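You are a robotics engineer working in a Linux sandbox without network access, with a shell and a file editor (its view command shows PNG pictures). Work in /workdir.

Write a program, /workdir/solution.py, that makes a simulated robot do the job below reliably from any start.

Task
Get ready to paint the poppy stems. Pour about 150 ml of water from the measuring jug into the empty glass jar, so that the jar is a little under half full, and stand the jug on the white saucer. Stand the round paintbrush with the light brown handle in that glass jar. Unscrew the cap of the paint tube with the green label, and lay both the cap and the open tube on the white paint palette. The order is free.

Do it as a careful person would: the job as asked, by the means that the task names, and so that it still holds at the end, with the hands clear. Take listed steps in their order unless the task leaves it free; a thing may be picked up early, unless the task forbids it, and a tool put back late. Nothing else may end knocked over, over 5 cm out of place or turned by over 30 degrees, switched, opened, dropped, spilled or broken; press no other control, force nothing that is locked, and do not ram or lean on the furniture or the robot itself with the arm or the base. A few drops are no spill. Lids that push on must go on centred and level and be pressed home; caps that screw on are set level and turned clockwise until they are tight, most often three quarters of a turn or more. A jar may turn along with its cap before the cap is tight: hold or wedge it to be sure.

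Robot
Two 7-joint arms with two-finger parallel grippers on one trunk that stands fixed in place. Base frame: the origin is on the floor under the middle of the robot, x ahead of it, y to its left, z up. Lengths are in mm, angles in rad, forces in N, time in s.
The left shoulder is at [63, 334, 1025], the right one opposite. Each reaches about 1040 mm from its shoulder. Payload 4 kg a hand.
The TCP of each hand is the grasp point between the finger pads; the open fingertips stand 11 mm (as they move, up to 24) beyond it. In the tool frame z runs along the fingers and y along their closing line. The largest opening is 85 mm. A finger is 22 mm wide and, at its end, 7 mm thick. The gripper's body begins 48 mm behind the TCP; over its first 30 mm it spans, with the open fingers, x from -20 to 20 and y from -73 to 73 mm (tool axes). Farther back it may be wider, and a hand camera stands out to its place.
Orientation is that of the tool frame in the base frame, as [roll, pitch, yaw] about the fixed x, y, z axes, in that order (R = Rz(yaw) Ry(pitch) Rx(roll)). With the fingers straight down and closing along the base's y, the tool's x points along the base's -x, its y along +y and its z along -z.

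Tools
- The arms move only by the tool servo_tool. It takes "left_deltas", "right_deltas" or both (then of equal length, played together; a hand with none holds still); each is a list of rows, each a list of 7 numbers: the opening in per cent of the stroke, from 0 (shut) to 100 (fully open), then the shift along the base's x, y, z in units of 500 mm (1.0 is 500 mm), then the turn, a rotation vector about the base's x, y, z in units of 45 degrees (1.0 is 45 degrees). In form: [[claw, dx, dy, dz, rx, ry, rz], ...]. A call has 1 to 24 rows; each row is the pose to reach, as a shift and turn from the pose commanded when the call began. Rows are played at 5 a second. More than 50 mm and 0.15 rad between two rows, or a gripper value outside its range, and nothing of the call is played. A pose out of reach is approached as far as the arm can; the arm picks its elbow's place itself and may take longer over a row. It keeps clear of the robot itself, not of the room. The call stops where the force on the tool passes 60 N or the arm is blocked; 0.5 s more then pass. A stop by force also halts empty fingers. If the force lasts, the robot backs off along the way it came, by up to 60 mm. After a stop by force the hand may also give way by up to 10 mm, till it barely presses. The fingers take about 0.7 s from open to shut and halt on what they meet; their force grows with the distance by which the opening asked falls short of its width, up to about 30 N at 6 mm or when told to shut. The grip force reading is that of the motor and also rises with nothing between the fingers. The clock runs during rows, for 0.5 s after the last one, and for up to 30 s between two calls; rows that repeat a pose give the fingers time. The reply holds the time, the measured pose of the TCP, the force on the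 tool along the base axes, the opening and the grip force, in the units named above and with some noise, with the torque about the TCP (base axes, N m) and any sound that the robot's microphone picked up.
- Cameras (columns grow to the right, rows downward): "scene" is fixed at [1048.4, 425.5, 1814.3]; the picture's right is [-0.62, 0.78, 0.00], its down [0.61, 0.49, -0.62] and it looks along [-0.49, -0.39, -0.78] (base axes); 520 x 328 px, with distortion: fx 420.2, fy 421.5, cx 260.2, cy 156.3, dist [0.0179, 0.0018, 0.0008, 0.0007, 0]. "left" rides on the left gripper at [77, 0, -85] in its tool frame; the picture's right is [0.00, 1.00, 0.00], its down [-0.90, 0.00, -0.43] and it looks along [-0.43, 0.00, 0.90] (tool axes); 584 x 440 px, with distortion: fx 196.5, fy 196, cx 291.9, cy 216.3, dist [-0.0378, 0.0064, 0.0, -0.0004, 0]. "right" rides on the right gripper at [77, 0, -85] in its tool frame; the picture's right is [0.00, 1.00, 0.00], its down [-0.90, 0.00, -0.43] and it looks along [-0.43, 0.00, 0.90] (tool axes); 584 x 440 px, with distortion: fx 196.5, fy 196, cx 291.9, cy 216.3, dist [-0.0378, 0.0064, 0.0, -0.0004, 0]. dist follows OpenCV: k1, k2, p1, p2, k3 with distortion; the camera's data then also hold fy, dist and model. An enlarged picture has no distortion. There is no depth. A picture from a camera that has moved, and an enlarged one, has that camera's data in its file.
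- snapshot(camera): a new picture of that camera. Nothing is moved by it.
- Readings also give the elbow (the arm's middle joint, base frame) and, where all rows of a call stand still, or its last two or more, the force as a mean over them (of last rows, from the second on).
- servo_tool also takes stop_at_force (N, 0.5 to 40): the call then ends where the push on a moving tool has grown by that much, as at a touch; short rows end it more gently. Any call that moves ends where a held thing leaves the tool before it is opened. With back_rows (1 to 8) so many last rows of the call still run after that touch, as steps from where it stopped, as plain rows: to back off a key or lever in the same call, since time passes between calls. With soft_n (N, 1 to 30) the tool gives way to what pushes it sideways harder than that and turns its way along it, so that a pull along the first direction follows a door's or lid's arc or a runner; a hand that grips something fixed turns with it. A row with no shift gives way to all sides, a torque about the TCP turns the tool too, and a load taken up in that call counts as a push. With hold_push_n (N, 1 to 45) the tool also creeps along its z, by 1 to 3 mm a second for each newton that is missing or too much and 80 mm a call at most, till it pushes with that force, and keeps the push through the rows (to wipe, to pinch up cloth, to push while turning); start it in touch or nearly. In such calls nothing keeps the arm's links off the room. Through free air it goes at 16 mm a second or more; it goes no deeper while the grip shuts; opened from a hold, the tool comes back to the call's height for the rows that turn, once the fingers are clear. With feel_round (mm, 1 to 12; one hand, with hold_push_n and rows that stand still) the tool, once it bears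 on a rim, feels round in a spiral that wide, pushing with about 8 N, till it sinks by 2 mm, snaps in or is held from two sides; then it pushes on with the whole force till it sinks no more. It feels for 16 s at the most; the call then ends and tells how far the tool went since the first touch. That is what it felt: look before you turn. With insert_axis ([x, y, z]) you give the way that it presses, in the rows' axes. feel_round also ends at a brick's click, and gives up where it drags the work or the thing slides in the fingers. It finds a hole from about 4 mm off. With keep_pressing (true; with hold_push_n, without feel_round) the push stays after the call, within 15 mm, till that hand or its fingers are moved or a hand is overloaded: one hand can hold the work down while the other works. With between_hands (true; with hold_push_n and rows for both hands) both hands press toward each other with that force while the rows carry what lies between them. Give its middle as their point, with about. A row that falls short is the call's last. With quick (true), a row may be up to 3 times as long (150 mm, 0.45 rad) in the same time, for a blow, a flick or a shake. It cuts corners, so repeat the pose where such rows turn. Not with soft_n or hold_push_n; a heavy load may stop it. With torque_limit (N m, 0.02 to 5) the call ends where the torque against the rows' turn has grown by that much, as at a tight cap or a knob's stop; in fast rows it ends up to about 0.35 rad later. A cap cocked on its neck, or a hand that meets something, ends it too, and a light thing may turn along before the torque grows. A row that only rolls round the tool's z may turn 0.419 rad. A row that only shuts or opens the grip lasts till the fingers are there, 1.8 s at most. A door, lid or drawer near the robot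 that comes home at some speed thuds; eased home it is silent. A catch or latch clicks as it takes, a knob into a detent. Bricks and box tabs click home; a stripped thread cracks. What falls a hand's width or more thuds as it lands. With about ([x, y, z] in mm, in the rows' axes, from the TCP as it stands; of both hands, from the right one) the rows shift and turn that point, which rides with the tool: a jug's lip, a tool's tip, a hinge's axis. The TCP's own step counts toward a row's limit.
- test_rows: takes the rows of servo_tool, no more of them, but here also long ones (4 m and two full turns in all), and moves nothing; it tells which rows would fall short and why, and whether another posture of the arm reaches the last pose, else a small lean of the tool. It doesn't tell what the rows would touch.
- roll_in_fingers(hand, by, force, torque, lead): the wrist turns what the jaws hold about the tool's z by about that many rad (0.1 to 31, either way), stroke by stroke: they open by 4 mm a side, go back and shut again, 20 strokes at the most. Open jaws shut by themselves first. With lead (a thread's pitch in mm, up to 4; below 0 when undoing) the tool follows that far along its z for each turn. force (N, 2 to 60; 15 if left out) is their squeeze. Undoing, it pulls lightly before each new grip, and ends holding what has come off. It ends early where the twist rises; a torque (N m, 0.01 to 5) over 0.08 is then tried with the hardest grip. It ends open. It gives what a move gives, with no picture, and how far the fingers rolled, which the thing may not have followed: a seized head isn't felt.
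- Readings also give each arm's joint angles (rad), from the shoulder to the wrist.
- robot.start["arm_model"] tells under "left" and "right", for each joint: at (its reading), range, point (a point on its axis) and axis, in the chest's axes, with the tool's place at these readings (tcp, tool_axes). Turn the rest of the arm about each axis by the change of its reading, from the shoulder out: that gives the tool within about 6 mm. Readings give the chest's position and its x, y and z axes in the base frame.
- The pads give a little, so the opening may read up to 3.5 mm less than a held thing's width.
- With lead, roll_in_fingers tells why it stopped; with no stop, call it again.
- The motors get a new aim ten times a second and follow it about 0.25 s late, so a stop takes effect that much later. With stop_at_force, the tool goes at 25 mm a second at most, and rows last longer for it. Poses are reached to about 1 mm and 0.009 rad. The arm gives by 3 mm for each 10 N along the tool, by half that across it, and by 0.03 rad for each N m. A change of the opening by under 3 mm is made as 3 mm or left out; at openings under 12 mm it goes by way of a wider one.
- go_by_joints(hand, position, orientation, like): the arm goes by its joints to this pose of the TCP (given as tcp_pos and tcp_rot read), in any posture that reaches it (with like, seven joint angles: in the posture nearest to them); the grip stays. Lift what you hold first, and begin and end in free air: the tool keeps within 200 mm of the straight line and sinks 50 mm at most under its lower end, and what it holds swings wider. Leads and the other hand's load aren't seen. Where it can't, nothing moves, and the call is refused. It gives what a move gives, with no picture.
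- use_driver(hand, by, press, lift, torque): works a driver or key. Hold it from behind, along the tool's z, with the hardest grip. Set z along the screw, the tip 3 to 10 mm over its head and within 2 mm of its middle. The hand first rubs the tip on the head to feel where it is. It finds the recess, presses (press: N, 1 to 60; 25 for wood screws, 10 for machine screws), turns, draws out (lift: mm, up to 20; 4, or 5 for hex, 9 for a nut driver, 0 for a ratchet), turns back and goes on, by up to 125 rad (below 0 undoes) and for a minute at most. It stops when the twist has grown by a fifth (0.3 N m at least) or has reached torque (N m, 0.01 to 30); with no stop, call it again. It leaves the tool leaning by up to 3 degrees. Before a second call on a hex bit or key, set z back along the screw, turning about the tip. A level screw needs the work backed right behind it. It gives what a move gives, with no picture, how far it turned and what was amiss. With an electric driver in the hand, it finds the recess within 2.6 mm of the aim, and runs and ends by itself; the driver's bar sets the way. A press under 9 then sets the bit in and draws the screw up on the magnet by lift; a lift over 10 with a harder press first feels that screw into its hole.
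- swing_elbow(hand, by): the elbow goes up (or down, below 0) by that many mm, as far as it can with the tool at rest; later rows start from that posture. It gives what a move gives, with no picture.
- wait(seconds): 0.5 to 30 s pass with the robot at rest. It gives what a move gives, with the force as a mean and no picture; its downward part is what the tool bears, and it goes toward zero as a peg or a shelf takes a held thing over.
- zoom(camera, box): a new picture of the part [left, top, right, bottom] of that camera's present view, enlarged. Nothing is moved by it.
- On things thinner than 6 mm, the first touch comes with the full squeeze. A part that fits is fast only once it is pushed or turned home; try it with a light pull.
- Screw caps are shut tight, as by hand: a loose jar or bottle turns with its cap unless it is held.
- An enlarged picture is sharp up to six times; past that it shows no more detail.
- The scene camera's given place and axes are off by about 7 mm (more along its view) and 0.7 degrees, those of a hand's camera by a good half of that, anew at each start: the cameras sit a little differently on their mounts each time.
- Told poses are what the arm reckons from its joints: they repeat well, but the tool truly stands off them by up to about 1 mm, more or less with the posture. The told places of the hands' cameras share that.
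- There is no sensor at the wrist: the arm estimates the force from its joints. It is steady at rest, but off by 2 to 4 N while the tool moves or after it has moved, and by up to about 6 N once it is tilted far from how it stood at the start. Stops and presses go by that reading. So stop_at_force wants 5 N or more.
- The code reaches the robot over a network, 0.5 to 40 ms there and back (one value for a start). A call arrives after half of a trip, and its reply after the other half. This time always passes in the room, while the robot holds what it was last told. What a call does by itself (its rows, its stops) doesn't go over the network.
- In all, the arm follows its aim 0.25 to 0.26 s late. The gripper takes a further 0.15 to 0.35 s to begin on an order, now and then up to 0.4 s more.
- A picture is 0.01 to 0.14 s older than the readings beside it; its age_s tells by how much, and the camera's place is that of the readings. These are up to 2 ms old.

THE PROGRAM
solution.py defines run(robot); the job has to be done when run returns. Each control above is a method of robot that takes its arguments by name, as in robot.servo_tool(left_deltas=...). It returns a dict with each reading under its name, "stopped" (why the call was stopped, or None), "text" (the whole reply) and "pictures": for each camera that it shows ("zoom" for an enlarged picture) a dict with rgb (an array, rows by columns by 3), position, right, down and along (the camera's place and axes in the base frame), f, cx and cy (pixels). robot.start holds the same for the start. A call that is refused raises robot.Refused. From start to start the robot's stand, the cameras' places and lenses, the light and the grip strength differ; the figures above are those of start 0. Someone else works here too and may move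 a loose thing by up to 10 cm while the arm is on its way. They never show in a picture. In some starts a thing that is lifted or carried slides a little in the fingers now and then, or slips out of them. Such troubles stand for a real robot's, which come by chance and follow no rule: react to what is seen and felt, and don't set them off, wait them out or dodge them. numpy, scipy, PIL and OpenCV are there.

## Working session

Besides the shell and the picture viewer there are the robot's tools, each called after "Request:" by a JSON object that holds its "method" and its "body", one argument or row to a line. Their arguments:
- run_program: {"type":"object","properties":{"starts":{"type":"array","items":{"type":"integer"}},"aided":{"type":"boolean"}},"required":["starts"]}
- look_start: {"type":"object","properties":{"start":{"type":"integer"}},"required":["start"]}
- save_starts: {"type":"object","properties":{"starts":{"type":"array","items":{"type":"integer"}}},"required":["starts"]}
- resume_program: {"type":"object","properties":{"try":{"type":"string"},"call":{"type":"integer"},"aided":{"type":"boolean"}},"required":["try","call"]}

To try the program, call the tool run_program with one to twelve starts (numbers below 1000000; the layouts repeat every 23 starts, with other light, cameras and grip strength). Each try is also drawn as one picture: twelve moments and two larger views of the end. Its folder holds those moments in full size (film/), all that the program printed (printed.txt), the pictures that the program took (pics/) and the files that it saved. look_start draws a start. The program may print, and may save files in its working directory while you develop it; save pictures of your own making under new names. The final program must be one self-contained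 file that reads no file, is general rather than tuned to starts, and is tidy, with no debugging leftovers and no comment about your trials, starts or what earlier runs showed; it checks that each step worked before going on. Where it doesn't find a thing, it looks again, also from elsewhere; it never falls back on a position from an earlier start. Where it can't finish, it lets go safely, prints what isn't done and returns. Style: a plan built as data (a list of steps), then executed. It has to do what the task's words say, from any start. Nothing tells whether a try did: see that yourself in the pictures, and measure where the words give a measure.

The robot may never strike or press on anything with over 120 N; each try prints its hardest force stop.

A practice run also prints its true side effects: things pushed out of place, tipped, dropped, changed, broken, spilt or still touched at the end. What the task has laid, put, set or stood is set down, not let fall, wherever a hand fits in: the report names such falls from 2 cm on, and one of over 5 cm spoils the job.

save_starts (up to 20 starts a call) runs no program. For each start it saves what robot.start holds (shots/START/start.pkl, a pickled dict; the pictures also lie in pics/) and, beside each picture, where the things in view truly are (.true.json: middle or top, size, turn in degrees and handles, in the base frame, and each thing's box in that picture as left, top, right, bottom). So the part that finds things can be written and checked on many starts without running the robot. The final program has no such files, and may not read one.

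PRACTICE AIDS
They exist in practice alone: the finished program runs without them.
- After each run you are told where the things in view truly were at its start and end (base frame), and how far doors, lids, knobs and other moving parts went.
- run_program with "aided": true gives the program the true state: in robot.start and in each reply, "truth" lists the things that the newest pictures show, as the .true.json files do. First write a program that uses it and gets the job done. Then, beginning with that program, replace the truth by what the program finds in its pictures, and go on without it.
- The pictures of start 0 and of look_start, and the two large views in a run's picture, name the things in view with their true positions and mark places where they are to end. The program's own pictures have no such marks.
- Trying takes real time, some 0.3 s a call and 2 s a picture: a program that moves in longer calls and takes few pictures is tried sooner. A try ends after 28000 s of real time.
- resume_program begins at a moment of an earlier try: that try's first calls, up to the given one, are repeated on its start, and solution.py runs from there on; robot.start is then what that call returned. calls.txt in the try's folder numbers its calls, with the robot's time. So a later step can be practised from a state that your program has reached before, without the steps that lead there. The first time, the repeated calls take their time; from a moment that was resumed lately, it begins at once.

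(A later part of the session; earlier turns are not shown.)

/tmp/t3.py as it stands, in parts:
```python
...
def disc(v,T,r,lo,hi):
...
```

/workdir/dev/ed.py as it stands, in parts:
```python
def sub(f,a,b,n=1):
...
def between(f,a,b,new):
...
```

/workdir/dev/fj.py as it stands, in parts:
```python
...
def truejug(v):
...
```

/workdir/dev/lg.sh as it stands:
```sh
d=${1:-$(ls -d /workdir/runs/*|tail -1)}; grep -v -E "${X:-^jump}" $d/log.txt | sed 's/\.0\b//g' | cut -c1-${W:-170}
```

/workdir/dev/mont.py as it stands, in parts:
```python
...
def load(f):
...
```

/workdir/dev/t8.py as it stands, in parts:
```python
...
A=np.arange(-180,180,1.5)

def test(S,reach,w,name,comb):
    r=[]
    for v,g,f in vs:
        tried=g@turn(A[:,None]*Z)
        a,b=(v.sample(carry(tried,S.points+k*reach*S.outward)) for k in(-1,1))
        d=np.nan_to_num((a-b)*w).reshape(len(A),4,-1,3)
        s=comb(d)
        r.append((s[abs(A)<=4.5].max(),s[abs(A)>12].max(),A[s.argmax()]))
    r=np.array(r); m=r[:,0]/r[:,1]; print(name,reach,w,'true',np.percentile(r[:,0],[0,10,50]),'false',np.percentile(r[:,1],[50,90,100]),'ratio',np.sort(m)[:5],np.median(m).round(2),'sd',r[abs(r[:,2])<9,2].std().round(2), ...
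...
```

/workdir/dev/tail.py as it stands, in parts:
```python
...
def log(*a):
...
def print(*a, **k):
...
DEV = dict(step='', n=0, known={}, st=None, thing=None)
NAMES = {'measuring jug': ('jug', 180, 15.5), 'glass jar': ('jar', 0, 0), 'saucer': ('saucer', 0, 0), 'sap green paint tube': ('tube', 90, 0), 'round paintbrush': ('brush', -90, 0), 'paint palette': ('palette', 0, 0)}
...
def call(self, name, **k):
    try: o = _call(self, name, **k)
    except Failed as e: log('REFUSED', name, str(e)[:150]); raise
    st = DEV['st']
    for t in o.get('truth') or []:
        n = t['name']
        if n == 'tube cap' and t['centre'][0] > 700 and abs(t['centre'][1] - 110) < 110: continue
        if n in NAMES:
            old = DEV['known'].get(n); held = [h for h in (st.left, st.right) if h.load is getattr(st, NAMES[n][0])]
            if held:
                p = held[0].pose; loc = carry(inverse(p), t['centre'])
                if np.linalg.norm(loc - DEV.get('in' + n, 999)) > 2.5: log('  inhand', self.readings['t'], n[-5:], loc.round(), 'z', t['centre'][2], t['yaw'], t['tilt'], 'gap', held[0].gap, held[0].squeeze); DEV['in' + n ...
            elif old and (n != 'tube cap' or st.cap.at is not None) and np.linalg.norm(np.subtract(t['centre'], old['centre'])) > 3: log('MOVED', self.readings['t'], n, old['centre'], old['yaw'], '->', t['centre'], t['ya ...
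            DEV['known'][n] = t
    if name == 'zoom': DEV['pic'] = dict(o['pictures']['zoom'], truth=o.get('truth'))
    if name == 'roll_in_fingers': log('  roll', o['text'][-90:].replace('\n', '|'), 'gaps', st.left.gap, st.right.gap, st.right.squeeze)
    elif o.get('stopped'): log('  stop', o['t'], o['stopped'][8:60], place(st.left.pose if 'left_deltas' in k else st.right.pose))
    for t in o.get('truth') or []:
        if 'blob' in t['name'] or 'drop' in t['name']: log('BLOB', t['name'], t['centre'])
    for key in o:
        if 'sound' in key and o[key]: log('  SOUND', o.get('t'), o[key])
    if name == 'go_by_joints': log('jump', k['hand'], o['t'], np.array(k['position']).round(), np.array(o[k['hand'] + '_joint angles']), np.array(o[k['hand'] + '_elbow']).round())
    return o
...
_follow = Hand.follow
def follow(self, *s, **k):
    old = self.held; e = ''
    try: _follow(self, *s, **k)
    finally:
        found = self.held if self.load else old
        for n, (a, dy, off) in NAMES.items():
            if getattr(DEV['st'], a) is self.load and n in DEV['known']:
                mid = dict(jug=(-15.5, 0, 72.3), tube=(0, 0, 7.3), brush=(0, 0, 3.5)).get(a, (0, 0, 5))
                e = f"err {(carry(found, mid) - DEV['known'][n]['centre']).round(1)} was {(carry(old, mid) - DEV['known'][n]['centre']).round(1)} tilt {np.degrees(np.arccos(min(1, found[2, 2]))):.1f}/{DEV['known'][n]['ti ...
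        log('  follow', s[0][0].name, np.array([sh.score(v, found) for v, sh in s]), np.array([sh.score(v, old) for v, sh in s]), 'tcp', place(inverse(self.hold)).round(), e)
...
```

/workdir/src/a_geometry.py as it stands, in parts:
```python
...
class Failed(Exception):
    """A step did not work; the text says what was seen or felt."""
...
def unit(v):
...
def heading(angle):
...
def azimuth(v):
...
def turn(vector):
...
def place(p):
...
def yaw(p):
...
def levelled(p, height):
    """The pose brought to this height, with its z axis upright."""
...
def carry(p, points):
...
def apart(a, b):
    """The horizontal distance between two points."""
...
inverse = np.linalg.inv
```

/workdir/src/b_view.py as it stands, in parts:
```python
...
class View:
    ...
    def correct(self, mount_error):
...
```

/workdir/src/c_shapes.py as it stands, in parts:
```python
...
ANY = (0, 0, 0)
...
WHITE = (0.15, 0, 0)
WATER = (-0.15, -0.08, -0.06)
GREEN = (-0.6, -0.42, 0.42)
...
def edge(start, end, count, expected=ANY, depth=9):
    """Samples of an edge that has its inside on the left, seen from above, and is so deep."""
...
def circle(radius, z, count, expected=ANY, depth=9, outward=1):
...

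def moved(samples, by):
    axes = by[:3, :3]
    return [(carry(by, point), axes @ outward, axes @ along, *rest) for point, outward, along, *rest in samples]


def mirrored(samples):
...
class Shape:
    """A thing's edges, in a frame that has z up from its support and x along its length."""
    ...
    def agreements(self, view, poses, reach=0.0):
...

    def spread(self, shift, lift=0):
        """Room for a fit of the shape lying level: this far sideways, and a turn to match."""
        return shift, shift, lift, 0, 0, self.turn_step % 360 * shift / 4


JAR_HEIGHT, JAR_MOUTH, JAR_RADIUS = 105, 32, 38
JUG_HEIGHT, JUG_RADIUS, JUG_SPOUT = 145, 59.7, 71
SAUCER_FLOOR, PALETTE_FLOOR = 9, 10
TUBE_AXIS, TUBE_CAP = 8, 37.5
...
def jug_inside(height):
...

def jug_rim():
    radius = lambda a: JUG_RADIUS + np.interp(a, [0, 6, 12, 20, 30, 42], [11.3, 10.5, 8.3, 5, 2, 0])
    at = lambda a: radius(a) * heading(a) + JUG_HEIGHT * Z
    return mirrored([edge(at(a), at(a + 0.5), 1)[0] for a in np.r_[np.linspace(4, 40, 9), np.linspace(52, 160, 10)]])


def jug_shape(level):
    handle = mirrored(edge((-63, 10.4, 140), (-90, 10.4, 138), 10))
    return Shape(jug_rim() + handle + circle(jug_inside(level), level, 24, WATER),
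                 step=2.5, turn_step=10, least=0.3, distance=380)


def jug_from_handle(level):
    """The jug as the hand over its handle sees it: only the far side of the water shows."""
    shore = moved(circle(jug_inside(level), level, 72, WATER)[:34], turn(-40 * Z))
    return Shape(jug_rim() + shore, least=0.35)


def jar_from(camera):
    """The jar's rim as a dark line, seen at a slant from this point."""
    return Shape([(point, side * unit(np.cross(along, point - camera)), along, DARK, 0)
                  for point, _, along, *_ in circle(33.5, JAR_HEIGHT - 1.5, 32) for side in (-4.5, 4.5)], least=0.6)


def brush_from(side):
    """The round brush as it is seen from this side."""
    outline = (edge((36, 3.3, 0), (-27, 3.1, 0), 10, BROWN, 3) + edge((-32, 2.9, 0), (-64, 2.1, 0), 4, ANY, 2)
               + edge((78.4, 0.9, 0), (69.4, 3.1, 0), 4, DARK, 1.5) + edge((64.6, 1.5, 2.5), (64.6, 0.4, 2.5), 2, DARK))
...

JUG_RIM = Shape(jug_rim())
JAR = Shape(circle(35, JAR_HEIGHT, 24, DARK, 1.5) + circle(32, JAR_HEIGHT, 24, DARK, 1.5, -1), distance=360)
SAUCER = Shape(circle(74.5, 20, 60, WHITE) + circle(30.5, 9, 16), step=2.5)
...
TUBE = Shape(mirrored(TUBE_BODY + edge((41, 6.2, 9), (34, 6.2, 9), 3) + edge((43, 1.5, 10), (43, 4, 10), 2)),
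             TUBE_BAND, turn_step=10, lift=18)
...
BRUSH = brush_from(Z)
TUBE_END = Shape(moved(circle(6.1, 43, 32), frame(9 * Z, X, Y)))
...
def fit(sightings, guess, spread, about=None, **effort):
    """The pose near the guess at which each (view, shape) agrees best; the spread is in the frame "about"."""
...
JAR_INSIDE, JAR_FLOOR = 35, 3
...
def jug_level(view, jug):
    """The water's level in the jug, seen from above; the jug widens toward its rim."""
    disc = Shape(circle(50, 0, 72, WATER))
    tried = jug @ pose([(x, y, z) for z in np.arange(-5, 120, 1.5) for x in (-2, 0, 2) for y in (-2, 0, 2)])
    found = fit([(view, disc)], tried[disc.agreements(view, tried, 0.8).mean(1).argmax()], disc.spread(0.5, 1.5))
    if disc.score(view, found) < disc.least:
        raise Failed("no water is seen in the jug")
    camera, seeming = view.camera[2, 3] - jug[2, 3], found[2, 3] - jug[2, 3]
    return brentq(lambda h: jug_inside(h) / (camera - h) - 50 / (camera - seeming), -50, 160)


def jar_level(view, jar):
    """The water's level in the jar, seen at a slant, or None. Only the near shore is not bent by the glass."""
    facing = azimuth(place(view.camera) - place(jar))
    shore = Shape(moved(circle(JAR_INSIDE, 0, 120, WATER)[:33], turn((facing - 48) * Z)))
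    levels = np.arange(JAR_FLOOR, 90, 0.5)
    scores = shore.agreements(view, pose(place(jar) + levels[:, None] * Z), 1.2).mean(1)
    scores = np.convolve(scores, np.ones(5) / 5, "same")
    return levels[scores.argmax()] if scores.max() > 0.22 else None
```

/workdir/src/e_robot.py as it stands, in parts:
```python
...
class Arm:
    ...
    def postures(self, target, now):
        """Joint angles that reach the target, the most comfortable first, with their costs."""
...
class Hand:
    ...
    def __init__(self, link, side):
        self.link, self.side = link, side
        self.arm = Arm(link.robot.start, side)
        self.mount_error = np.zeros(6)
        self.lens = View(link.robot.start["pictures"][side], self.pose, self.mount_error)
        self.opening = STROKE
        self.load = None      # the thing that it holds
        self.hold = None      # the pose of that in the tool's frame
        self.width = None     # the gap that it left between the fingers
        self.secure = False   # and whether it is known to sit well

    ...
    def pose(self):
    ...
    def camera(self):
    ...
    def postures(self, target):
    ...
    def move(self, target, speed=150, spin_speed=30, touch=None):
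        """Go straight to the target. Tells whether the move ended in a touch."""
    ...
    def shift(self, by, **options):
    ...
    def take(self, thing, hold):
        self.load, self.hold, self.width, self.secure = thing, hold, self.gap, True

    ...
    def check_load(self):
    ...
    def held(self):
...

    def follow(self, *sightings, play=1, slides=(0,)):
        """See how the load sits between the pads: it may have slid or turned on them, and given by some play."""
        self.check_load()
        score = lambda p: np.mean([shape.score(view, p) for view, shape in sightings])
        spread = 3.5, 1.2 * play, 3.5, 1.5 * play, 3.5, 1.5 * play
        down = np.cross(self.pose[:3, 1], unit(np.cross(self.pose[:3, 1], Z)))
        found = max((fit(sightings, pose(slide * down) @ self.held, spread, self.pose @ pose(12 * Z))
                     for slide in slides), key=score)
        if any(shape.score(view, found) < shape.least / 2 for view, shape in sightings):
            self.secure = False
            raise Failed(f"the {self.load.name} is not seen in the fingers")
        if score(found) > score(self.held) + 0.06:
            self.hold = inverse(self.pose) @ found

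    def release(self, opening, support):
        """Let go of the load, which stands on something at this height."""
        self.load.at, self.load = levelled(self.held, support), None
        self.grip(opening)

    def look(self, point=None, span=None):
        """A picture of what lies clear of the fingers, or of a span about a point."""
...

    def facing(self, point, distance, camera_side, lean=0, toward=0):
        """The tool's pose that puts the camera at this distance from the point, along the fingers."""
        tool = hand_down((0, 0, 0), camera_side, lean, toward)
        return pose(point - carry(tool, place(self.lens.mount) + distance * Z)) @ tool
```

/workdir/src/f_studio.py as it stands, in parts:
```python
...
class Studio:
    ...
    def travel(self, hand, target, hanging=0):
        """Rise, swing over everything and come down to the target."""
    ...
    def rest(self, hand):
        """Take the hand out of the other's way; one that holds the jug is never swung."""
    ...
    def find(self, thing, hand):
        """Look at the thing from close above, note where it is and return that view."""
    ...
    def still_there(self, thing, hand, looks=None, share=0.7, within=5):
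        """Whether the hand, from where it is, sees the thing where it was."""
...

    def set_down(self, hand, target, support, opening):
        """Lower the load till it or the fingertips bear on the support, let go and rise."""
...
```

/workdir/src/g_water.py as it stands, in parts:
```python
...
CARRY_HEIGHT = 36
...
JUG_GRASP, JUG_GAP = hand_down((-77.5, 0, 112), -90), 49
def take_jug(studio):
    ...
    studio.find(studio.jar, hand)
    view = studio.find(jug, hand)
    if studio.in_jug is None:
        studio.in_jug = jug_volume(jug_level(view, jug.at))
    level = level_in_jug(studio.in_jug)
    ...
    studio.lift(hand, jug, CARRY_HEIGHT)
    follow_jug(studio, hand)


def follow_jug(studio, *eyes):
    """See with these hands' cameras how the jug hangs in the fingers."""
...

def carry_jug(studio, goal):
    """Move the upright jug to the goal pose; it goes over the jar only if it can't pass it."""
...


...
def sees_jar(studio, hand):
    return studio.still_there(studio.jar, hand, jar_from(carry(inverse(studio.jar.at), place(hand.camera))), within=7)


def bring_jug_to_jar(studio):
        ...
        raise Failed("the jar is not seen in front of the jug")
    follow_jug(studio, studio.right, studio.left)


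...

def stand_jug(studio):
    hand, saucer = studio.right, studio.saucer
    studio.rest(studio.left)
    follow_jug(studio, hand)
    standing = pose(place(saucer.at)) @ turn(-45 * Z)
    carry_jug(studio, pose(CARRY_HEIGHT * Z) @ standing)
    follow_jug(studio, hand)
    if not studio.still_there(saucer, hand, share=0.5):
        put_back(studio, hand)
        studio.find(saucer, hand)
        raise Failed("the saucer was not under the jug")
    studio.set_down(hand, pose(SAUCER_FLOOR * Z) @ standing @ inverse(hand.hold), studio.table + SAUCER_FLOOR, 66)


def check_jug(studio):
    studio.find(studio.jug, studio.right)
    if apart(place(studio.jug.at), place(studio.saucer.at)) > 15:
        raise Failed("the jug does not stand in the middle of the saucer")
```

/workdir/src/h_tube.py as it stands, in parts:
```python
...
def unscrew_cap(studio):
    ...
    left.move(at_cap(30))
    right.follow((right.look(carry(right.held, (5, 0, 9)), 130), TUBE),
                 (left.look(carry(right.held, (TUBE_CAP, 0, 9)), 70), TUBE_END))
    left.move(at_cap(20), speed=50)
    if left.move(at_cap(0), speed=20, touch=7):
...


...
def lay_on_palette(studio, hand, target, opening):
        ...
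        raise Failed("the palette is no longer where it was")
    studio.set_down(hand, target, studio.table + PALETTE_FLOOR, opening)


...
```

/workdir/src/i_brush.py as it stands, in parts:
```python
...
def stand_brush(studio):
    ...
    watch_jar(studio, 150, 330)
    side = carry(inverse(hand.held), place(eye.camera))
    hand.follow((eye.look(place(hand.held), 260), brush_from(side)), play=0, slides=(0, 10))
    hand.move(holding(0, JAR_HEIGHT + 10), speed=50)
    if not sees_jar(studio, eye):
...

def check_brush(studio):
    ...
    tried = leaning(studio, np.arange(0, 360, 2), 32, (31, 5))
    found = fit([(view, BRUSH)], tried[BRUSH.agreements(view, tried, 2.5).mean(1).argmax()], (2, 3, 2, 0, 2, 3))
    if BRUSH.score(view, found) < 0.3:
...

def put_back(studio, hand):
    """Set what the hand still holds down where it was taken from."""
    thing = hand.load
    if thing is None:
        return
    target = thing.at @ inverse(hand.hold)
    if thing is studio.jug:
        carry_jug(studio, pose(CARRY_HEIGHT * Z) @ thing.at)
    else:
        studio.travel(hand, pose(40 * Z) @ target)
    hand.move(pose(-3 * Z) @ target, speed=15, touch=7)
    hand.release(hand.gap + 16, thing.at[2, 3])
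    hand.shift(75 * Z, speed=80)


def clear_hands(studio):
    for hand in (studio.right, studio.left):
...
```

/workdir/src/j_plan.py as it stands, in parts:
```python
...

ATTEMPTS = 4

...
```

```bash
cd /workdir && python3 - <<'E'
s=open('dev/t8.py').read(); s=s[:s.index('def test')]
s+='''
radius = lambda a: JUG_RADIUS + np.interp(a, [0, 6, 12, 20, 30, 42], [11.3, 10.5, 8.3, 5, 2, 0])
at = lambda a: radius(a) * heading(a) + JUG_HEIGHT * Z
GREY=(0,0.05,-0.08)
def dense(exp,lo=2,hi=178,n=45): return mirrored([edge(at(a), at(a + 0.5), 1,exp)[0] for a in np.linspace(lo,hi,n)])
Hd=lambda e:mirrored(edge((-63, 10.4, 140), (-90, 10.4, 138), 10,e)+edge((-94.5,7,134),(-94.5,2,134),3,e))
V={'dense':Shape(dense(ANY)+Hd(ANY)),'grey':Shape(dense(GREY)+Hd(GREY)),'both':Shape(dense(ANY)+Hd(ANY)+dense(GREY)+Hd(GREY)),'both+sp':Shape(dense(ANY)+Hd(ANY)+dense(GREY)+Hd(GREY)+dense(ANY,2,30,8)+dense(GREY,2,30,8))}
def rep(name,ss):
    r=[]
    for s in ss:
        s=s-np.median(s); r.append((s[abs(A)<=4.5].max(),s[abs(A)>12].max(),A[s.argmax()]))
    r=np.array(r); m=r[:,0]/r[:,1]; print(name,len(r),'ratio',np.sort(m)[:6],np.median(m).round(2),'sd',r[abs(r[:,2])<9,2].std().round(2),'wrong',(abs(r[:,2])>4).sum())
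for k,S in V.items():
  for reach in (1.2,2):
    out=[]
    for v,g,f in vs:
        out.append(S.agreements(v,g@turn(A[:,None]*Z),reach).mean(1))
    rep(f'top {k} {reach}',out)
sv=[]
for d in sorted(glob.glob('runs/03[3-6]_*')):
    w=[LD(f) for f in sorted(glob.glob(d+'/00[5-9]_look*.pkl'))]; e=LD(glob.glob(d+'/010*')[0]).pic['err']
    for v in w: v.correct(e)
    g=levelled(truejug(w[0]),751.5); S=jug_shape(46); g2=fit([(v,S) for v in w],g,S.spread(2),rounds=8,tries=80); sv.append((w,pose(place(g2))@turn(yaw(g)*Z)))
for k,S in V.items():
    rep(f'survey {k}',[sum(S.agreements(v,g@turn(A[:,None]*Z),2).mean(1) for v in w) for w,g in sv])
'''
open('dev/t8.py','w').write(s)
E
python3 dev/t8.py
```

```text
top dense 1.2 67 ratio [0.89 0.94 0.98 0.98 1.02 1.03] 1.49 sd 0.69 wrong 4
top dense 2 67 ratio [0.91 0.92 1.04 1.05 1.06 1.07] 1.6 sd 0.8 wrong 2
top grey 1.2 67 ratio [-0.01  0.11  0.12  0.17  0.2   0.23] 0.93 sd 0.65 wrong 36
top grey 2 67 ratio [0.17 0.21 0.22 0.22 0.24 0.26] 0.99 sd 0.78 wrong 35
top both 1.2 67 ratio [1.33 1.37 1.41 1.52 1.54 1.61] 1.92 sd 0.75 wrong 0
top both 2 67 ratio [1.43 1.55 1.56 1.6  1.61 1.65] 2.04 sd 0.71 wrong 0
top both+sp 1.2 67 ratio [1.25 1.41 1.42 1.45 1.51 1.53] 2.0 sd 0.76 wrong 0
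top both+sp 2 67 ratio [1.36 1.48 1.51 1.58 1.69 1.69] 2.01 sd 0.88 wrong 0
survey dense 23 ratio [1.45 1.5  1.57 1.57 1.7  1.72] 1.87 sd 0.77 wrong 0
survey grey 23 ratio [0.13 0.23 0.24 0.25 0.35 0.4 ] 0.59 sd nan wrong 23
survey both 23 ratio [1.56 1.65 1.81 1.81 1.81 1.92] 2.36 sd 0.84 wrong 0
survey both+sp 23 ratio [1.92 2.05 2.06 2.07 2.16 2.21] 2.62 sd 0.86 wrong 0
numpy/_core/_methods.py:222: RuntimeWarning: Degrees of freedom <= 0 for slice
  ret = _var(a, axis=axis, dtype=dtype, out=out, ddof=ddof,
numpy/_core/_methods.py:180: RuntimeWarning: invalid value encountered in divide
  arrmean = um.true_divide(arrmean, div, out=arrmean,
numpy/_core/_methods.py:214: RuntimeWarning: invalid value encountered in scalar divide
  ret = ret.dtype.type(ret / rcount)
```

```bash
cd /workdir && python3 - <<'E'
exec(open('/workdir/dev/ed.py').read())
sub('c_shapes.py','''WATER = (''','''GREY = (0, 0.05, -0.08)
WATER = (''')
sub('c_shapes.py','''def moved(samples, by):''','''def arc(radius, z, middle, half, count, expected=ANY):
    return [(radius * h + z * Z, h, np.cross(Z, h), expected, 9)
            for h in heading(middle + np.linspace(-half, half, count))]


def moved(samples, by):''')
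sub('c_shapes.py','''    def spread(self''','''    def best(self, view, poses, reach):
        return poses[self.agreements(view, poses, reach).mean(1).argmax()]

    def spread(self''')
between('c_shapes.py','def jug_rim():','def jar_from','''def jug_rim(expected=ANY, angles=np.r_[4:41:4.5, 52:161:12]):
    radius = lambda a: JUG_RADIUS + np.interp(a, [0, 6, 12, 20, 30, 42], [11.3, 10.5, 8.3, 5, 2, 0])
    at = lambda a: radius(a) * heading(a) + JUG_HEIGHT * Z
    return mirrored([edge(at(a), at(a + 0.5), 1, expected)[0] for a in angles])


def jug_handle(expected=ANY):
    return mirrored(edge((-63, 10.4, 140), (-90, 10.4, 138), 10, expected)
                    + edge((-94.5, 7, 134), (-94.5, 2, 134), 3, expected))


def jug_shape(level):
    return Shape(jug_rim() + jug_handle() + circle(jug_inside(level), level, 24, WATER),
                 step=2.5, turn_step=10, least=0.3, distance=380)


def jug_from_handle(level):
    """The jug as the hand over its handle sees it: only the far side of the water shows."""
    return Shape(jug_rim() + arc(jug_inside(level), level, 42, 82, 34, WATER), least=0.35)


def jug_from(camera):
    """The jug's outline as the camera at this point, on the hand that holds it, sees it."""
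    radius = lambda z: jug_inside(z) + 2
    middle, half = azimuth(camera), np.degrees(np.arccos(radius(camera[2]) / apart(camera, Z)))
    walls = [(radius(z) * h + z * Z, h, unit(0.0615 * h + Z), ANY, 9)
             for h in heading([middle - half, middle + half]) for z in np.linspace(10, 125, 8)]
    handle = edge((-65, 10, 138), (-86, 10, 137), 5) + edge((-65, -10.4, 128), (-84, -10.4, 128), 5)
    return Shape(arc(radius(0), 1, middle, half, 8) + walls + handle + jug_rim())


def saucer_from(camera):
    """The part of the saucer that the jug over it doesn't hide from this point."""
    return Shape(arc(74.5, 20, azimuth(camera), 70, 30, WHITE))


''')
sub('c_shapes.py','JUG_RIM = Shape(jug_rim())\n','JUG_TOP = Shape(sum((jug_rim(colour, np.r_[2:180:4]) + jug_handle(colour) for colour in (ANY, GREY)), []))\n')
sub('c_shapes.py','tried[disc.agreements(view, tried, 0.8).mean(1).argmax()]','disc.best(view, tried, 0.8)')
sub('c_shapes.py','Shape(moved(circle(JAR_INSIDE, 0, 120, WATER)[:33], turn((facing - 48) * Z)))','Shape(arc(JAR_INSIDE, 0, facing, 48, 33, WATER))')
sub('i_brush.py','tried[BRUSH.agreements(view, tried, 2.5).mean(1).argmax()]','BRUSH.best(view, tried, 2.5)')
sub('e_robot.py','''        self.width = None     # the gap that it left between the fingers
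''','''        self.taken = None     # that pose when it was taken
        self.width = None     # the gap that it left between the fingers
''')
sub('e_robot.py','self.load, self.hold, self.width, self.secure = thing, hold, self.gap, True','self.load, self.hold, self.taken, self.width, self.secure = thing, hold, hold, self.gap, True')
between('e_robot.py','''    def follow(self''','''    def release(''','''    def follow(self, sightings, spread, slides=(0,)):
        """See how the load sits between the pads now; the fits begin at these slides down them."""
        self.check_load()
        score = lambda p: np.mean([shape.score(view, p) for view, shape in sightings])
        down = np.cross(self.pose[:3, 1], unit(np.cross(self.pose[:3, 1], Z)))
        found = max((fit(sightings, pose(slide * down) @ self.pose @ self.taken, spread, self.pose @ pose(12 * Z))
                     for slide in slides), key=score)
        if any(shape.score(view, found) < shape.least / 2 for view, shape in sightings):
            self.secure = False
            raise Failed(f"the {self.load.name} is not seen in the fingers")
        if score(found) > score(self.held) + 0.05:
            self.hold = inverse(self.pose) @ found

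''')
sub('e_robot.py','''    def facing(self''','''    def seen_from(self, at):
        """Where the camera is in the frame of a thing at this pose."""
        return carry(inverse(at), place(self.camera))

    def facing(self''')
sub('g_water.py','''    view = studio.find(jug, hand)
''','''    view = studio.find(jug, hand)
    jug.at = JUG_TOP.best(view, jug.at @ turn(np.arange(0, 360, 1.5)[:, None] * Z), 2)
''')
between('g_water.py','''    follow_jug(studio, hand)


def follow_jug''','''def carry_jug''','''    follow_jug(hand)


def follow_jug(hand):
    """See how the jug hangs in the fingers; if it hangs low and could be set down, it has to be taken anew."""
    view = hand.look(carry(hand.held, JUG_HEIGHT * Z), 400)
    hand.follow([(view, jug_from(hand.seen_from(hand.held)))], (1.5, 1, 4, 1.5, 1.5, 1), slides=(0, 10, 20, 30))
    if inverse(hand.hold)[2, 3] > JUG_GRASP[2, 3] + 14 and hand.held[2, 2] > 0.95:
        hand.secure = False
        raise Failed("the jug has slid down in the fingers")


''')
sub('g_water.py','jar_from(carry(inverse(studio.jar.at), place(hand.camera)))','jar_from(hand.seen_from(studio.jar.at))')
sub('g_water.py','follow_jug(studio, studio.right, studio.left)','follow_jug(studio.right)',2)
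between('g_water.py','''def stand_jug''','''def check_jug''','''def stand_jug(studio):
    hand, saucer = studio.right, studio.saucer
    studio.rest(studio.left)
    follow_jug(hand)
    for toward in (-45, -25, -5):
        over = pose(place(saucer.at) + CARRY_HEIGHT * Z) @ turn(toward * Z)
        if hand.postures(over @ inverse(hand.hold)):
            break
    carry_jug(studio, over)
    if not studio.still_there(saucer, hand, saucer_from(hand.seen_from(saucer.at)), share=1, within=8):
        put_back(studio, hand)
        studio.find(saucer, hand)
        raise Failed("the saucer was not under the jug")
    studio.set_down(hand, CARRY_HEIGHT - SAUCER_FLOOR, studio.table + SAUCER_FLOOR, 66)


''')
between('f_studio.py','''    def set_down(''',None,'''    def set_down(self, hand, drop, support, opening):
        """Lower the load by about this drop, till it or the fingertips bear on the support; let go and rise."""
        hand.check_load()
        if not hand.shift(-(drop + 12) * Z, speed=12, touch=7):
            raise Failed(f"no support was felt under the {hand.load.name}")
        hand.shift(0.7 * Z)
        hand.release(opening, support)
        hand.shift(80 * Z, speed=80)
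''')
sub('h_tube.py','''    studio.set_down(hand, target, studio.table + PALETTE_FLOOR, opening)''','''    hand.move(pose(16 * Z) @ target, speed=60)
    studio.set_down(hand, 16, studio.table + PALETTE_FLOOR, opening)''')
between('h_tube.py','''    right.follow(''','''    left.move(at_cap(20)''','''    right.follow([(right.look(carry(right.held, (5, 0, 9)), 130), TUBE),
                  (left.look(carry(right.held, (TUBE_CAP, 0, 9)), 70), TUBE_END)], (3.5, 1.2, 3.5, 1.5, 3.5, 1.5))
''')
between('i_brush.py','''    side = carry(''','''    hand.move(holding(0, JAR_HEIGHT + 10)''','''    hand.follow([(eye.look(place(hand.held), 260), brush_from(eye.seen_from(hand.held)))],
                (3.5, 0, 3.5, 0, 3.5, 0), slides=(0, 10))
''')
between('i_brush.py','''def put_back''','''def clear_hands''','''def put_back(studio, hand):
    """Set what the hand still holds down where it was taken from; a jug that hangs loose, where it is."""
    thing = hand.load
    if thing is None:
        return
    if thing is not studio.jug:
        studio.travel(hand, pose(CARRY_HEIGHT * Z) @ thing.at @ inverse(hand.hold))
    elif hand.secure:
        carry_jug(studio, pose(CARRY_HEIGHT * Z) @ thing.at)
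    studio.set_down(hand, CARRY_HEIGHT + 10, thing.at[2, 3], hand.gap + 16)


''')
sub('j_plan.py','ATTEMPTS = 4','ATTEMPTS = 6')
T='/workdir/dev/tail.py'
sub(T,'def follow(self, *s, **k):','def follow(self, s, *a, **k):')
sub(T,'_follow(self, *s, **k)','_follow(self, s, *a, **k)')
sub(T,'''        if n in NAMES:
''','''        if n not in NAMES and 'cap' not in n and 'slat' not in n and 'brush' not in n:
            old = DEV.setdefault('others', {}).get(n); DEV['others'][n] = t
            if old and np.linalg.norm(np.subtract(t['centre'], old['centre'])) > 12: log('MOVED other', self.readings['t'], n, old['centre'], t['centre'])
        if n in NAMES:
''')
E
bash dev/mk.sh
```

```text
1423 solution.py
```

Request:
{"method": "run_program", "body": {
  "starts": [3,30,24,31],
  "aided": true
}}

```text
start 3: the program ran to its end; ended at 505 s after 206 calls; force stops 0; side effects: none; picture: runs/038_start3/film.png
truly, at the start (base frame, mm): measuring jug middle [580.0, -295.0, 822.0], turned -90.0 degrees; glass jar middle [640.0, -160.0, 802.0], turned -90.0 degrees; saucer middle [780.0, -410.0, 760.0], turned -90.0 degrees; round paintbrush middle [578.0, -26.0, 769.0], turned 168.0 degrees; sap green paint tube middle [511.0, -143.0, 757.0], turned 1.0 degrees; paint palette middle [517.0, 366.0, 765.0], turned -84.0 degrees; poppy page middle [589.0, 69.0, 765.0], turned to -0.0 degrees (shut 0.0, open 160.0); sketchbook middle [583.0, 80.0, 761.0], turned -61.0 degrees; tube cap middle [510.0, -104.0, 759.0], turned 1.0 degrees; palette lid middle [516.0, 362.0, 754.0], turned -84.0 degrees
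truly, at the end (base frame, mm): measuring jug middle [772.0, -400.0, 834.0], turned 134.0 degrees; glass jar middle [640.0, -160.0, 802.0], turned -90.0 degrees; saucer middle [781.0, -411.0, 760.0], turned -90.0 degrees; round paintbrush middle [644.0, -151.0, 825.0], turned -31.0 degrees; sap green paint tube middle [574.0, 305.0, 768.0], turned -39.0 degrees; paint palette middle [517.0, 366.0, 765.0], turned -84.0 degrees; tube cap middle [570.0, 404.0, 766.0], turned 89.0 degrees; palette lid middle [516.0, 362.0, 754.0], turned -84.0 degrees; pencil sketch middle [564.0, 641.0, 750.0], its own corners [[447.0, 780.0, 751.0], [472.0, 484.0, 750.0], [681.0, 502.0, 750.0], [656.0, 798.0, 750.0]], 100% lying open
truly, parts that move: poppy page turns from 0 (shut) to 160 (open) degrees: -0 at the start, -0 to -0 on the way, -0 at the end; bamboo slats turns from 62 (shut) to 0 (open) degrees: 62.3 at the start, 62.3 to 62.3 on the way, 62.3 at the end; bamboo slats turns from 115 (shut) to 0 (open) degrees: 115.5 at the start, 115.5 to 115.5 on the way, 115.5 at the end; bamboo slats turns from 62 (shut) to 0 (open) degrees: 62.3 at the start, 62.3 to 62.3 on the way, 62.3 at the end; bamboo slats turns from 30 (shut) to 0 (open) degrees: -0 at the start, -0 to -0 on the way, -0 at the end; bamboo slats turns from 30 (shut) to 0 (open) degrees: 2.3 at the start, 2.3 to 2.3 on the way, 2.3 at the end; bamboo slats turns from 115 (shut) to 0 (open) degrees: 115.5 at the start, 115.5 to 115.5 on the way, 115.5 at the end; bamboo slats turns from 30 (shut) to 0 (open) degrees: 0 at the start, 0 to 0 on the way, 0 at the end
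All done.

start 30: the program ran to its end; ended at 494 s after 195 calls; force stops 0; side effects: none; picture: runs/038_start30/film.png
truly, at the start (base frame, mm): measuring jug middle [530.0, -345.0, 822.0], turned -90.0 degrees; glass jar middle [590.0, -210.0, 802.0], turned -90.0 degrees; saucer middle [730.0, -460.0, 760.0], turned -90.0 degrees; round paintbrush middle [528.0, -76.0, 769.0], turned 168.0 degrees; sap green paint tube middle [461.0, -193.0, 757.0], turned 1.0 degrees; paint palette middle [467.0, 316.0, 765.0], turned -84.0 degrees; poppy page middle [539.0, 19.0, 765.0], turned to -0.0 degrees (shut 0.0, open 160.0); sketchbook middle [533.0, 30.0, 761.0], turned -61.0 degrees
truly, at the end (base frame, mm): measuring jug middle [719.0, -451.0, 834.0], turned 135.0 degrees; glass jar middle [590.0, -210.0, 802.0], turned -90.0 degrees; saucer middle [730.0, -461.0, 760.0], turned -90.0 degrees; round paintbrush middle [594.0, -202.0, 825.0], turned -33.0 degrees; sap green paint tube middle [525.0, 259.0, 768.0], turned -37.0 degrees; paint palette middle [467.0, 316.0, 765.0], turned -84.0 degrees; tube cap middle [518.0, 357.0, 766.0], turned 90.0 degrees; palette lid middle [466.0, 312.0, 754.0], turned -84.0 degrees; pencil sketch middle [514.0, 591.0, 750.0], its own corners [[397.0, 730.0, 751.0], [422.0, 434.0, 750.0], [631.0, 452.0, 750.0], [606.0, 748.0, 750.0]], 100% lying open; poppy study card middle [700.0, -280.0, 750.0], turned -86.0 degrees
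truly, parts that move: poppy page turns from 0 (shut) to 160 (open) degrees: -0 at the start, -0 to -0 on the way, -0 at the end; bamboo slats turns from 62 (shut) to 0 (open) degrees: 62.3 at the start, 62.3 to 62.3 on the way, 62.3 at the end; bamboo slats turns from 30 (shut) to 0 (open) degrees: 2.3 at the start, 2.3 to 2.3 on the way, 2.3 at the end; bamboo slats turns from 115 (shut) to 0 (open) degrees: 115.5 at the start, 115.5 to 115.5 on the way, 115.5 at the end; bamboo slats turns from 30 (shut) to 0 (open) degrees: -0 at the start, -0 to -0 on the way, -0 at the end; bamboo slats turns from 30 (shut) to 0 (open) degrees: 0 at the start, 0 to 0 on the way, 0 at the end; bamboo slats turns from 34 (shut) to 0 (open) degrees: 33.7 at the start, 33.7 to 33.7 on the way, 33.7 at the end
All done.

start 24: the program ran to its end; ended at 491 s after 196 calls; force stops 0; side effects: none; picture: runs/038_start24/film.png
truly, at the start (base frame, mm): measuring jug middle [530.0, -345.0, 822.0], turned -90.0 degrees; glass jar middle [590.0, -210.0, 802.0], turned -90.0 degrees; saucer middle [730.0, -460.0, 760.0], turned -90.0 degrees; round paintbrush middle [528.0, -76.0, 769.0], turned 168.0 degrees; sap green paint tube middle [461.0, -193.0, 757.0], turned 1.0 degrees; paint palette middle [467.0, 316.0, 765.0], turned -84.0 degrees; poppy page middle [539.0, 19.0, 765.0], turned to -0.0 degrees (shut 0.0, open 160.0); sketchbook middle [533.0, 30.0, 761.0], turned -61.0 degrees; tube cap middle [460.0, -154.0, 759.0], turned 1.0 degrees
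truly, at the end (base frame, mm): measuring jug middle [719.0, -449.0, 834.0], turned 136.0 degrees; glass jar middle [590.0, -210.0, 802.0], turned -90.0 degrees; saucer middle [730.0, -461.0, 760.0], turned -90.0 degrees; round paintbrush middle [593.0, -201.0, 825.0], turned -35.0 degrees; sap green paint tube middle [527.0, 258.0, 768.0], turned -39.0 degrees; paint palette middle [467.0, 316.0, 765.0], turned -84.0 degrees; tube cap middle [521.0, 354.0, 766.0], turned 92.0 degrees; palette lid middle [466.0, 312.0, 754.0], turned -84.0 degrees; pencil sketch middle [514.0, 591.0, 750.0], its own corners [[397.0, 730.0, 751.0], [422.0, 434.0, 750.0], [631.0, 452.0, 750.0], [606.0, 748.0, 750.0]], 100% lying open; poppy study card middle [700.0, -280.0, 750.0], turned -86.0 degrees
truly, parts that move: poppy page turns from 0 (shut) to 160 (open) degrees: -0 at the start, -0 to -0 on the way, -0 at the end; brass hook turns from 0 (shut) to 80 (open) degrees: 80 at the start, 80 to 80 on the way, 80 at the end; bamboo slats turns from 115 (shut) to 0 (open) degrees: 115.5 at the start, 115.5 to 115.5 on the way, 115.5 at the end; bamboo slats turns from 62 (shut) to 0 (open) degrees: 62.3 at the start, 62.3 to 62.3 on the way, 62.3 at the end; bamboo slats turns from 30 (shut) to 0 (open) degrees: 2.3 at the start, 2.3 to 2.3 on the way, 2.3 at the end; bamboo slats turns from 30 (shut) to 0 (open) degrees: -0 at the start, -0 to -0 on the way, -0 at the end; bamboo slats turns from 30 (shut) to 0 (open) degrees: 0 at the start, 0 to 0 on the way, 0 at the end; bamboo slats turns from 115 (shut) to 0 (open) degrees: 115.5 at the start, 115.5 to 115.5 on the way, 115.5 at the end
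All done.

start 31: the program ran to its end; ended at 504 s after 202 calls; force stops 0; side effects: none; picture: runs/038_start31/film.png
truly, at the start (base frame, mm): measuring jug middle [530.0, -295.0, 822.0], turned -90.0 degrees; glass jar middle [590.0, -160.0, 802.0], turned -90.0 degrees; saucer middle [730.0, -410.0, 760.0], turned -90.0 degrees; round paintbrush middle [528.0, -26.0, 769.0], turned 168.0 degrees; sap green paint tube middle [461.0, -143.0, 757.0], turned 1.0 degrees; paint palette middle [467.0, 366.0, 765.0], turned -84.0 degrees; tube cap middle [460.0, -104.0, 759.0], turned 1.0 degrees; poppy page middle [539.0, 69.0, 765.0], turned to -0.0 degrees (shut 0.0, open 160.0); sketchbook middle [533.0, 80.0, 761.0], turned -61.0 degrees
truly, at the end (base frame, mm): measuring jug middle [719.0, -399.0, 834.0], turned 134.0 degrees; glass jar middle [590.0, -160.0, 802.0], turned -90.0 degrees; saucer middle [729.0, -410.0, 760.0], turned -90.0 degrees; round paintbrush middle [593.0, -151.0, 825.0], turned -35.0 degrees; sap green paint tube middle [527.0, 307.0, 768.0], turned -37.0 degrees; paint palette middle [467.0, 366.0, 765.0], turned -84.0 degrees; tube cap middle [520.0, 403.0, 766.0], turned 89.0 degrees; palette lid middle [466.0, 362.0, 754.0], turned -84.0 degrees; pencil sketch middle [514.0, 641.0, 750.0], its own corners [[397.0, 780.0, 751.0], [422.0, 484.0, 750.0], [631.0, 502.0, 750.0], [606.0, 798.0, 750.0]], 100% lying open; terracotta water pot middle [695.0, 280.0, 795.0], turned -90.0 degrees
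truly, parts that move: poppy page turns from 0 (shut) to 160 (open) degrees: -0 at the start, -0 to -0 on the way, -0 at the end; brass hook turns from 0 (shut) to 80 (open) degrees: 80 at the start, 80 to 80 on the way, 80 at the end; bamboo slats turns from 62 (shut) to 0 (open) degrees: 62.3 at the start, 62.3 to 62.3 on the way, 62.3 at the end; bamboo slats turns from 115 (shut) to 0 (open) degrees: 115.5 at the start, 115.5 to 115.5 on the way, 115.5 at the end; bamboo slats turns from 30 (shut) to 0 (open) degrees: 2.3 at the start, 2.3 to 2.3 on the way, 2.3 at the end; bamboo slats turns from 30 (shut) to 0 (open) degrees: -0 at the start, -0 to -0 on the way, -0 at the end; bamboo slats turns from 115 (shut) to 0 (open) degrees: 115.5 at the start, 115.5 to 115.5 on the way, 115.5 at the end; bamboo slats turns from 30 (shut) to 0 (open) degrees: 0 at the start, 0 to 0 on the way, 0 at the end
All done.
```

```bash
cd /workdir && bash dev/sm.sh; for d in runs/038_*; do echo $d; W=190 bash dev/lg.sh $d | grep -E "follow|inhand.*jug|see.*stand_jug"; done
```

```text
start24 ml 0 23.09 73.12 125.07 152.01 | pinch 4.7 | 0.55
start3 ml 0 3.85 34.64 92.36 130.85 155.86 | pinch 0.8 3.1 4.1 | 0.54
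       inhand 130.5 g jug [-1, -59, 52] z 849 -82 2 gap 49 20 from [-1.0, -60.0, 43.0]
     MOVED 248.6 sap green paint tube [511, -143, 757] 1 -> [514, -142, 757] 2 87 tcp [441, 435, 1099] [515, -133, 776]
start30 ml 0 3.85 36.56 86.59 146.24 | pinch 5.3 | 0.54
     MOVED 119.2 measuring jug [530, -345, 822] -90 -> [530, -348, 823] -90 0 tcp [443, 434, 1100] [530, -410, 865]
start31 ml 0 23.09 69.27 125.07 182.8 | pinch 3 0 0.1 5.7 | 0.55
runs/038_start24
  inhand 119.4 g jug [0, -61, 43] z 857 -90 1 gap 48.7 37.6
  follow 014_take_jug_r [0.41] [0.26] tcp [-77, 1, 115] err [-0.3 -0.7 -0.9] was [-0.3  0.   2.5] tilt 1.2/1
  follow 017_bring_jug_to_jar_r [0.34] [0.24] tcp [-77, 4, 112] err [ 1.  -0.3  2.1] was [-0.6 -0.3 -0.9] tilt 0.5/1
  follow 020_pour_r [0.29] [0.17] tcp [-77, 1, 114] err [-0.1  0.1  0.7] was [0.8 1.8 1.7] tilt 51.8/52
  follow 023_pour_r [0.32] [0.26] tcp [-76, 1, 113] err [ 0.4 -0.1  1.3] was [ 0.3 -0.1  0.4] tilt 55.3/55
  follow 026_pour_r [0.27] [0.27] tcp [-76, 1, 113] err [-0.2 -0.   1.7] was [-0.2 -0.   1.7] tilt 57.4/58
  follow 029_pour_r [0.31] [0.25] tcp [-74, 2, 113] err [ 0.4 -0.3  3.6] was [0.  0.4 1.7] tilt 59.8/60
  follow 031_stand_jug_r [0.36] [0.24] tcp [-77, 2, 113] err [-0.4  0.1  1.5] was [ 0.5 -2.7  1.3] tilt 1.2/0
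  inhand 199.6 g jug [1, -60, 47] z 855 -175 2 gap 48.7 36.7
  see 032_stand_jug_r saucer True 0.8 shift 0.5 err [-1.  -1.1  1.7] 0
  follow 036_unscrew_cap_r [0.62, 0.59] [0.16, 0.13] tcp [7, -0, 26] err [0.1 0.1 4.4] was [-0.2 -0.2  1.1] tilt 36/51
  follow 050_stand_brush_l [0.34] [-0.34] tcp [-59, 0, 19] err [-1.4 -0.7  1.6] was [0.5 2.5 1.5] tilt 63.3/27
runs/038_start3
  inhand 120.1 g jug [-1, -60, 43] z 856 -91 2 gap 49 20.2
  follow 014_take_jug_r [0.36] [0.24] tcp [-76, 0, 112] err [ 0.8 -1.   0.9] was [0.6 1.  1.9] tilt 2.1/2
  inhand 130.5 g jug [-1, -59, 52] z 849 -82 2 gap 49 20
  follow 017_bring_jug_to_jar_r [0.38] [0.09] tcp [-78, -4, 120] err [-5.4 -1.7 -1.8] was [ 0.4 -0.4  9.1] tilt 3.4/3
  follow 020_pour_r [0.31] [0.15] tcp [-76, 1, 118] err [ 1.5 -0.3  1.9] was [-5.2 -1.4 -0.7] tilt 52.3/52
  follow 023_pour_r [0.3] [0.3] tcp [-76, 1, 118] err [ 1.5 -1.4  1.9] was [ 1.5 -1.4  1.9] tilt 55/55
  follow 026_pour_r [0.28] [0.28] tcp [-76, 1, 118] err [ 1.1 -1.2  2.1] was [ 1.1 -1.2  2.1] tilt 57.3/57
  follow 029_pour_r [0.34] [0.26] tcp [-75, -0, 116] err [ 1.1 -0.5  3.5] was [ 1.  -1.   1.5] tilt 60.3/59
  follow 032_pour_r [0.36] [0.28] tcp [-76, 2, 118] err [ 1.3 -0.6  2.3] was [1.3 0.2 3.6] tilt 61.9/61
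  follow 034_stand_jug_r [0.38] [0.25] tcp [-78, 0, 117] err [ 1.4 -0.6  1.5] was [ 1.6 -2.7 -0. ] tilt 0.4/1
  inhand 207.8 g jug [0, -58, 56] z 853 -179 1 gap 49 19.9
  see 035_stand_jug_r saucer True 0.8 shift 0.4 err [0.7 1.6 0.7] 0
  follow 039_unscrew_cap_r [0.47, 0.66] [-0.39, 0.15] tcp [9, -1, 27] err [ 1.9 -1.2  2.3] was [0.7 0.7 2.5] tilt 33.3/52
  follow 053_stand_brush_l [0.32] [0.32] tcp [-57, -0, 23] err [2.  1.5 1.7] was [2.  1.5 1.7] tilt 62.9/27
runs/038_start30
  inhand 120.9 g jug [-0, -61, 43] z 857 -90 1 gap 48.8 36.2
  follow 014_take_jug_r [0.42] [0.26] tcp [-75, -3, 115] err [-1.5 -1.4 -0.1] was [0.1 1.  1.6] tilt 0.6/1
  follow 017_bring_jug_to_jar_r [0.33] [0.33] tcp [-75, -3, 115] err [-1.7 -2.3  0.4] was [-1.7 -2.3  0.4] tilt 0.2/1
  inhand 140 g jug [0, -60, 48] z 900 -78 54 gap 48.8 35.5
  follow 020_pour_r [0.33] [0.07] tcp [-75, 1, 117] err [-1.  -2.2  2.1] was [-2.4  2.5  3.3] tilt 54.4/54
  follow 023_pour_r [0.35] [0.28] tcp [-76, -3, 116] err [-1.3 -1.6  2.1] was [-1.2 -2.4  1.8] tilt 55.1/54
  follow 026_pour_r [0.3] [0.3] tcp [-76, -3, 116] err [-1.4 -1.2  2.8] was [-1.4 -1.2  2.8] tilt 57.4/57
  follow 029_pour_r [0.38] [0.33] tcp [-76, -3, 117] err [-0.9 -2.   2.1] was [-0.5 -1.7  2.7] tilt 59.4/59
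  inhand 186.4 g jug [-0, -60, 53] z 854 -78 1 gap 48.8 34.1
  follow 031_stand_jug_r [0.48] [0.22] tcp [-76, -1, 120] err [-0.5 -2.5  0.3] was [-1.  -2.4  5. ] tilt 1/1
  see 032_stand_jug_r saucer True 0.79 shift 0.6 err [ 1.4 -0.8  1.6] 0
  follow 036_unscrew_cap_r [0.55, 0.53] [0.5, 0.05] tcp [7, -1, 29] err [-0.5 -0.2  1.1] was [-0.8 -0.9  1.1] tilt 31.2/52
  follow 050_stand_brush_l [0.36] [0.36] tcp [-58, 0, 23] err [0.6 0.8 1.1] was [0.6 0.8 1.1] tilt 62.9/27
runs/038_start31
  inhand 118.8 g jug [-0, -61, 45] z 856 -90 2 gap 48.8 25.8
  follow 014_take_jug_r [0.42] [0.27] tcp [-78, 3, 115] err [ 0.6  0.6 -0.5] was [0.4 1.1 3.5] tilt 2.4/2
  follow 017_bring_jug_to_jar_r [0.38] [0.33] tcp [-78, -1, 116] err [-5.2 -1.1 -1. ] was [ 0.5  0.4 -0.2] tilt 2.5/1
  follow 020_pour_r [0.3] [0.13] tcp [-77, 0, 116] err [-0.  -1.7  1.2] was [-4.2 -1.7 -0. ] tilt 52.2/51
  follow 023_pour_r [0.34] [0.26] tcp [-76, 1, 116] err [-0.2 -2.   1.1] was [-1.1 -2.2  0.5] tilt 55.1/55
  follow 026_pour_r [0.3] [0.3] tcp [-76, 1, 116] err [-0.3 -2.   1.7] was [-0.3 -2.   1.7] tilt 57.8/58
  follow 029_pour_r [0.33] [0.24] tcp [-75, 4, 139] err [  1.9 -18.3 -10.4] was [ 0.6 -1.2  1.4] tilt 58.1/60
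  follow 031_stand_jug_r [0.4] [0.18] tcp [-78, 2, 116] err [ 0.5  0.3 -0.9] was [ -1.4  -0.7 -21.4] tilt 3.1/2
  see 032_stand_jug_r saucer True 0.81 shift 0.5 err [0.2 0.2 1.6] 0
  follow 036_unscrew_cap_r [0.67, 0.62] [0.05, 0.07] tcp [8, 1, 30] err [0.8 0.2 2. ] was [-0.3 -0.9  1.9] tilt 33.9/52
  follow 050_stand_brush_l [0.31] [0.15] tcp [-59, 0, 22] err [1.5 1.3 0.6] was [ 2.   2.2 -0.1] tilt 62.9/27
```

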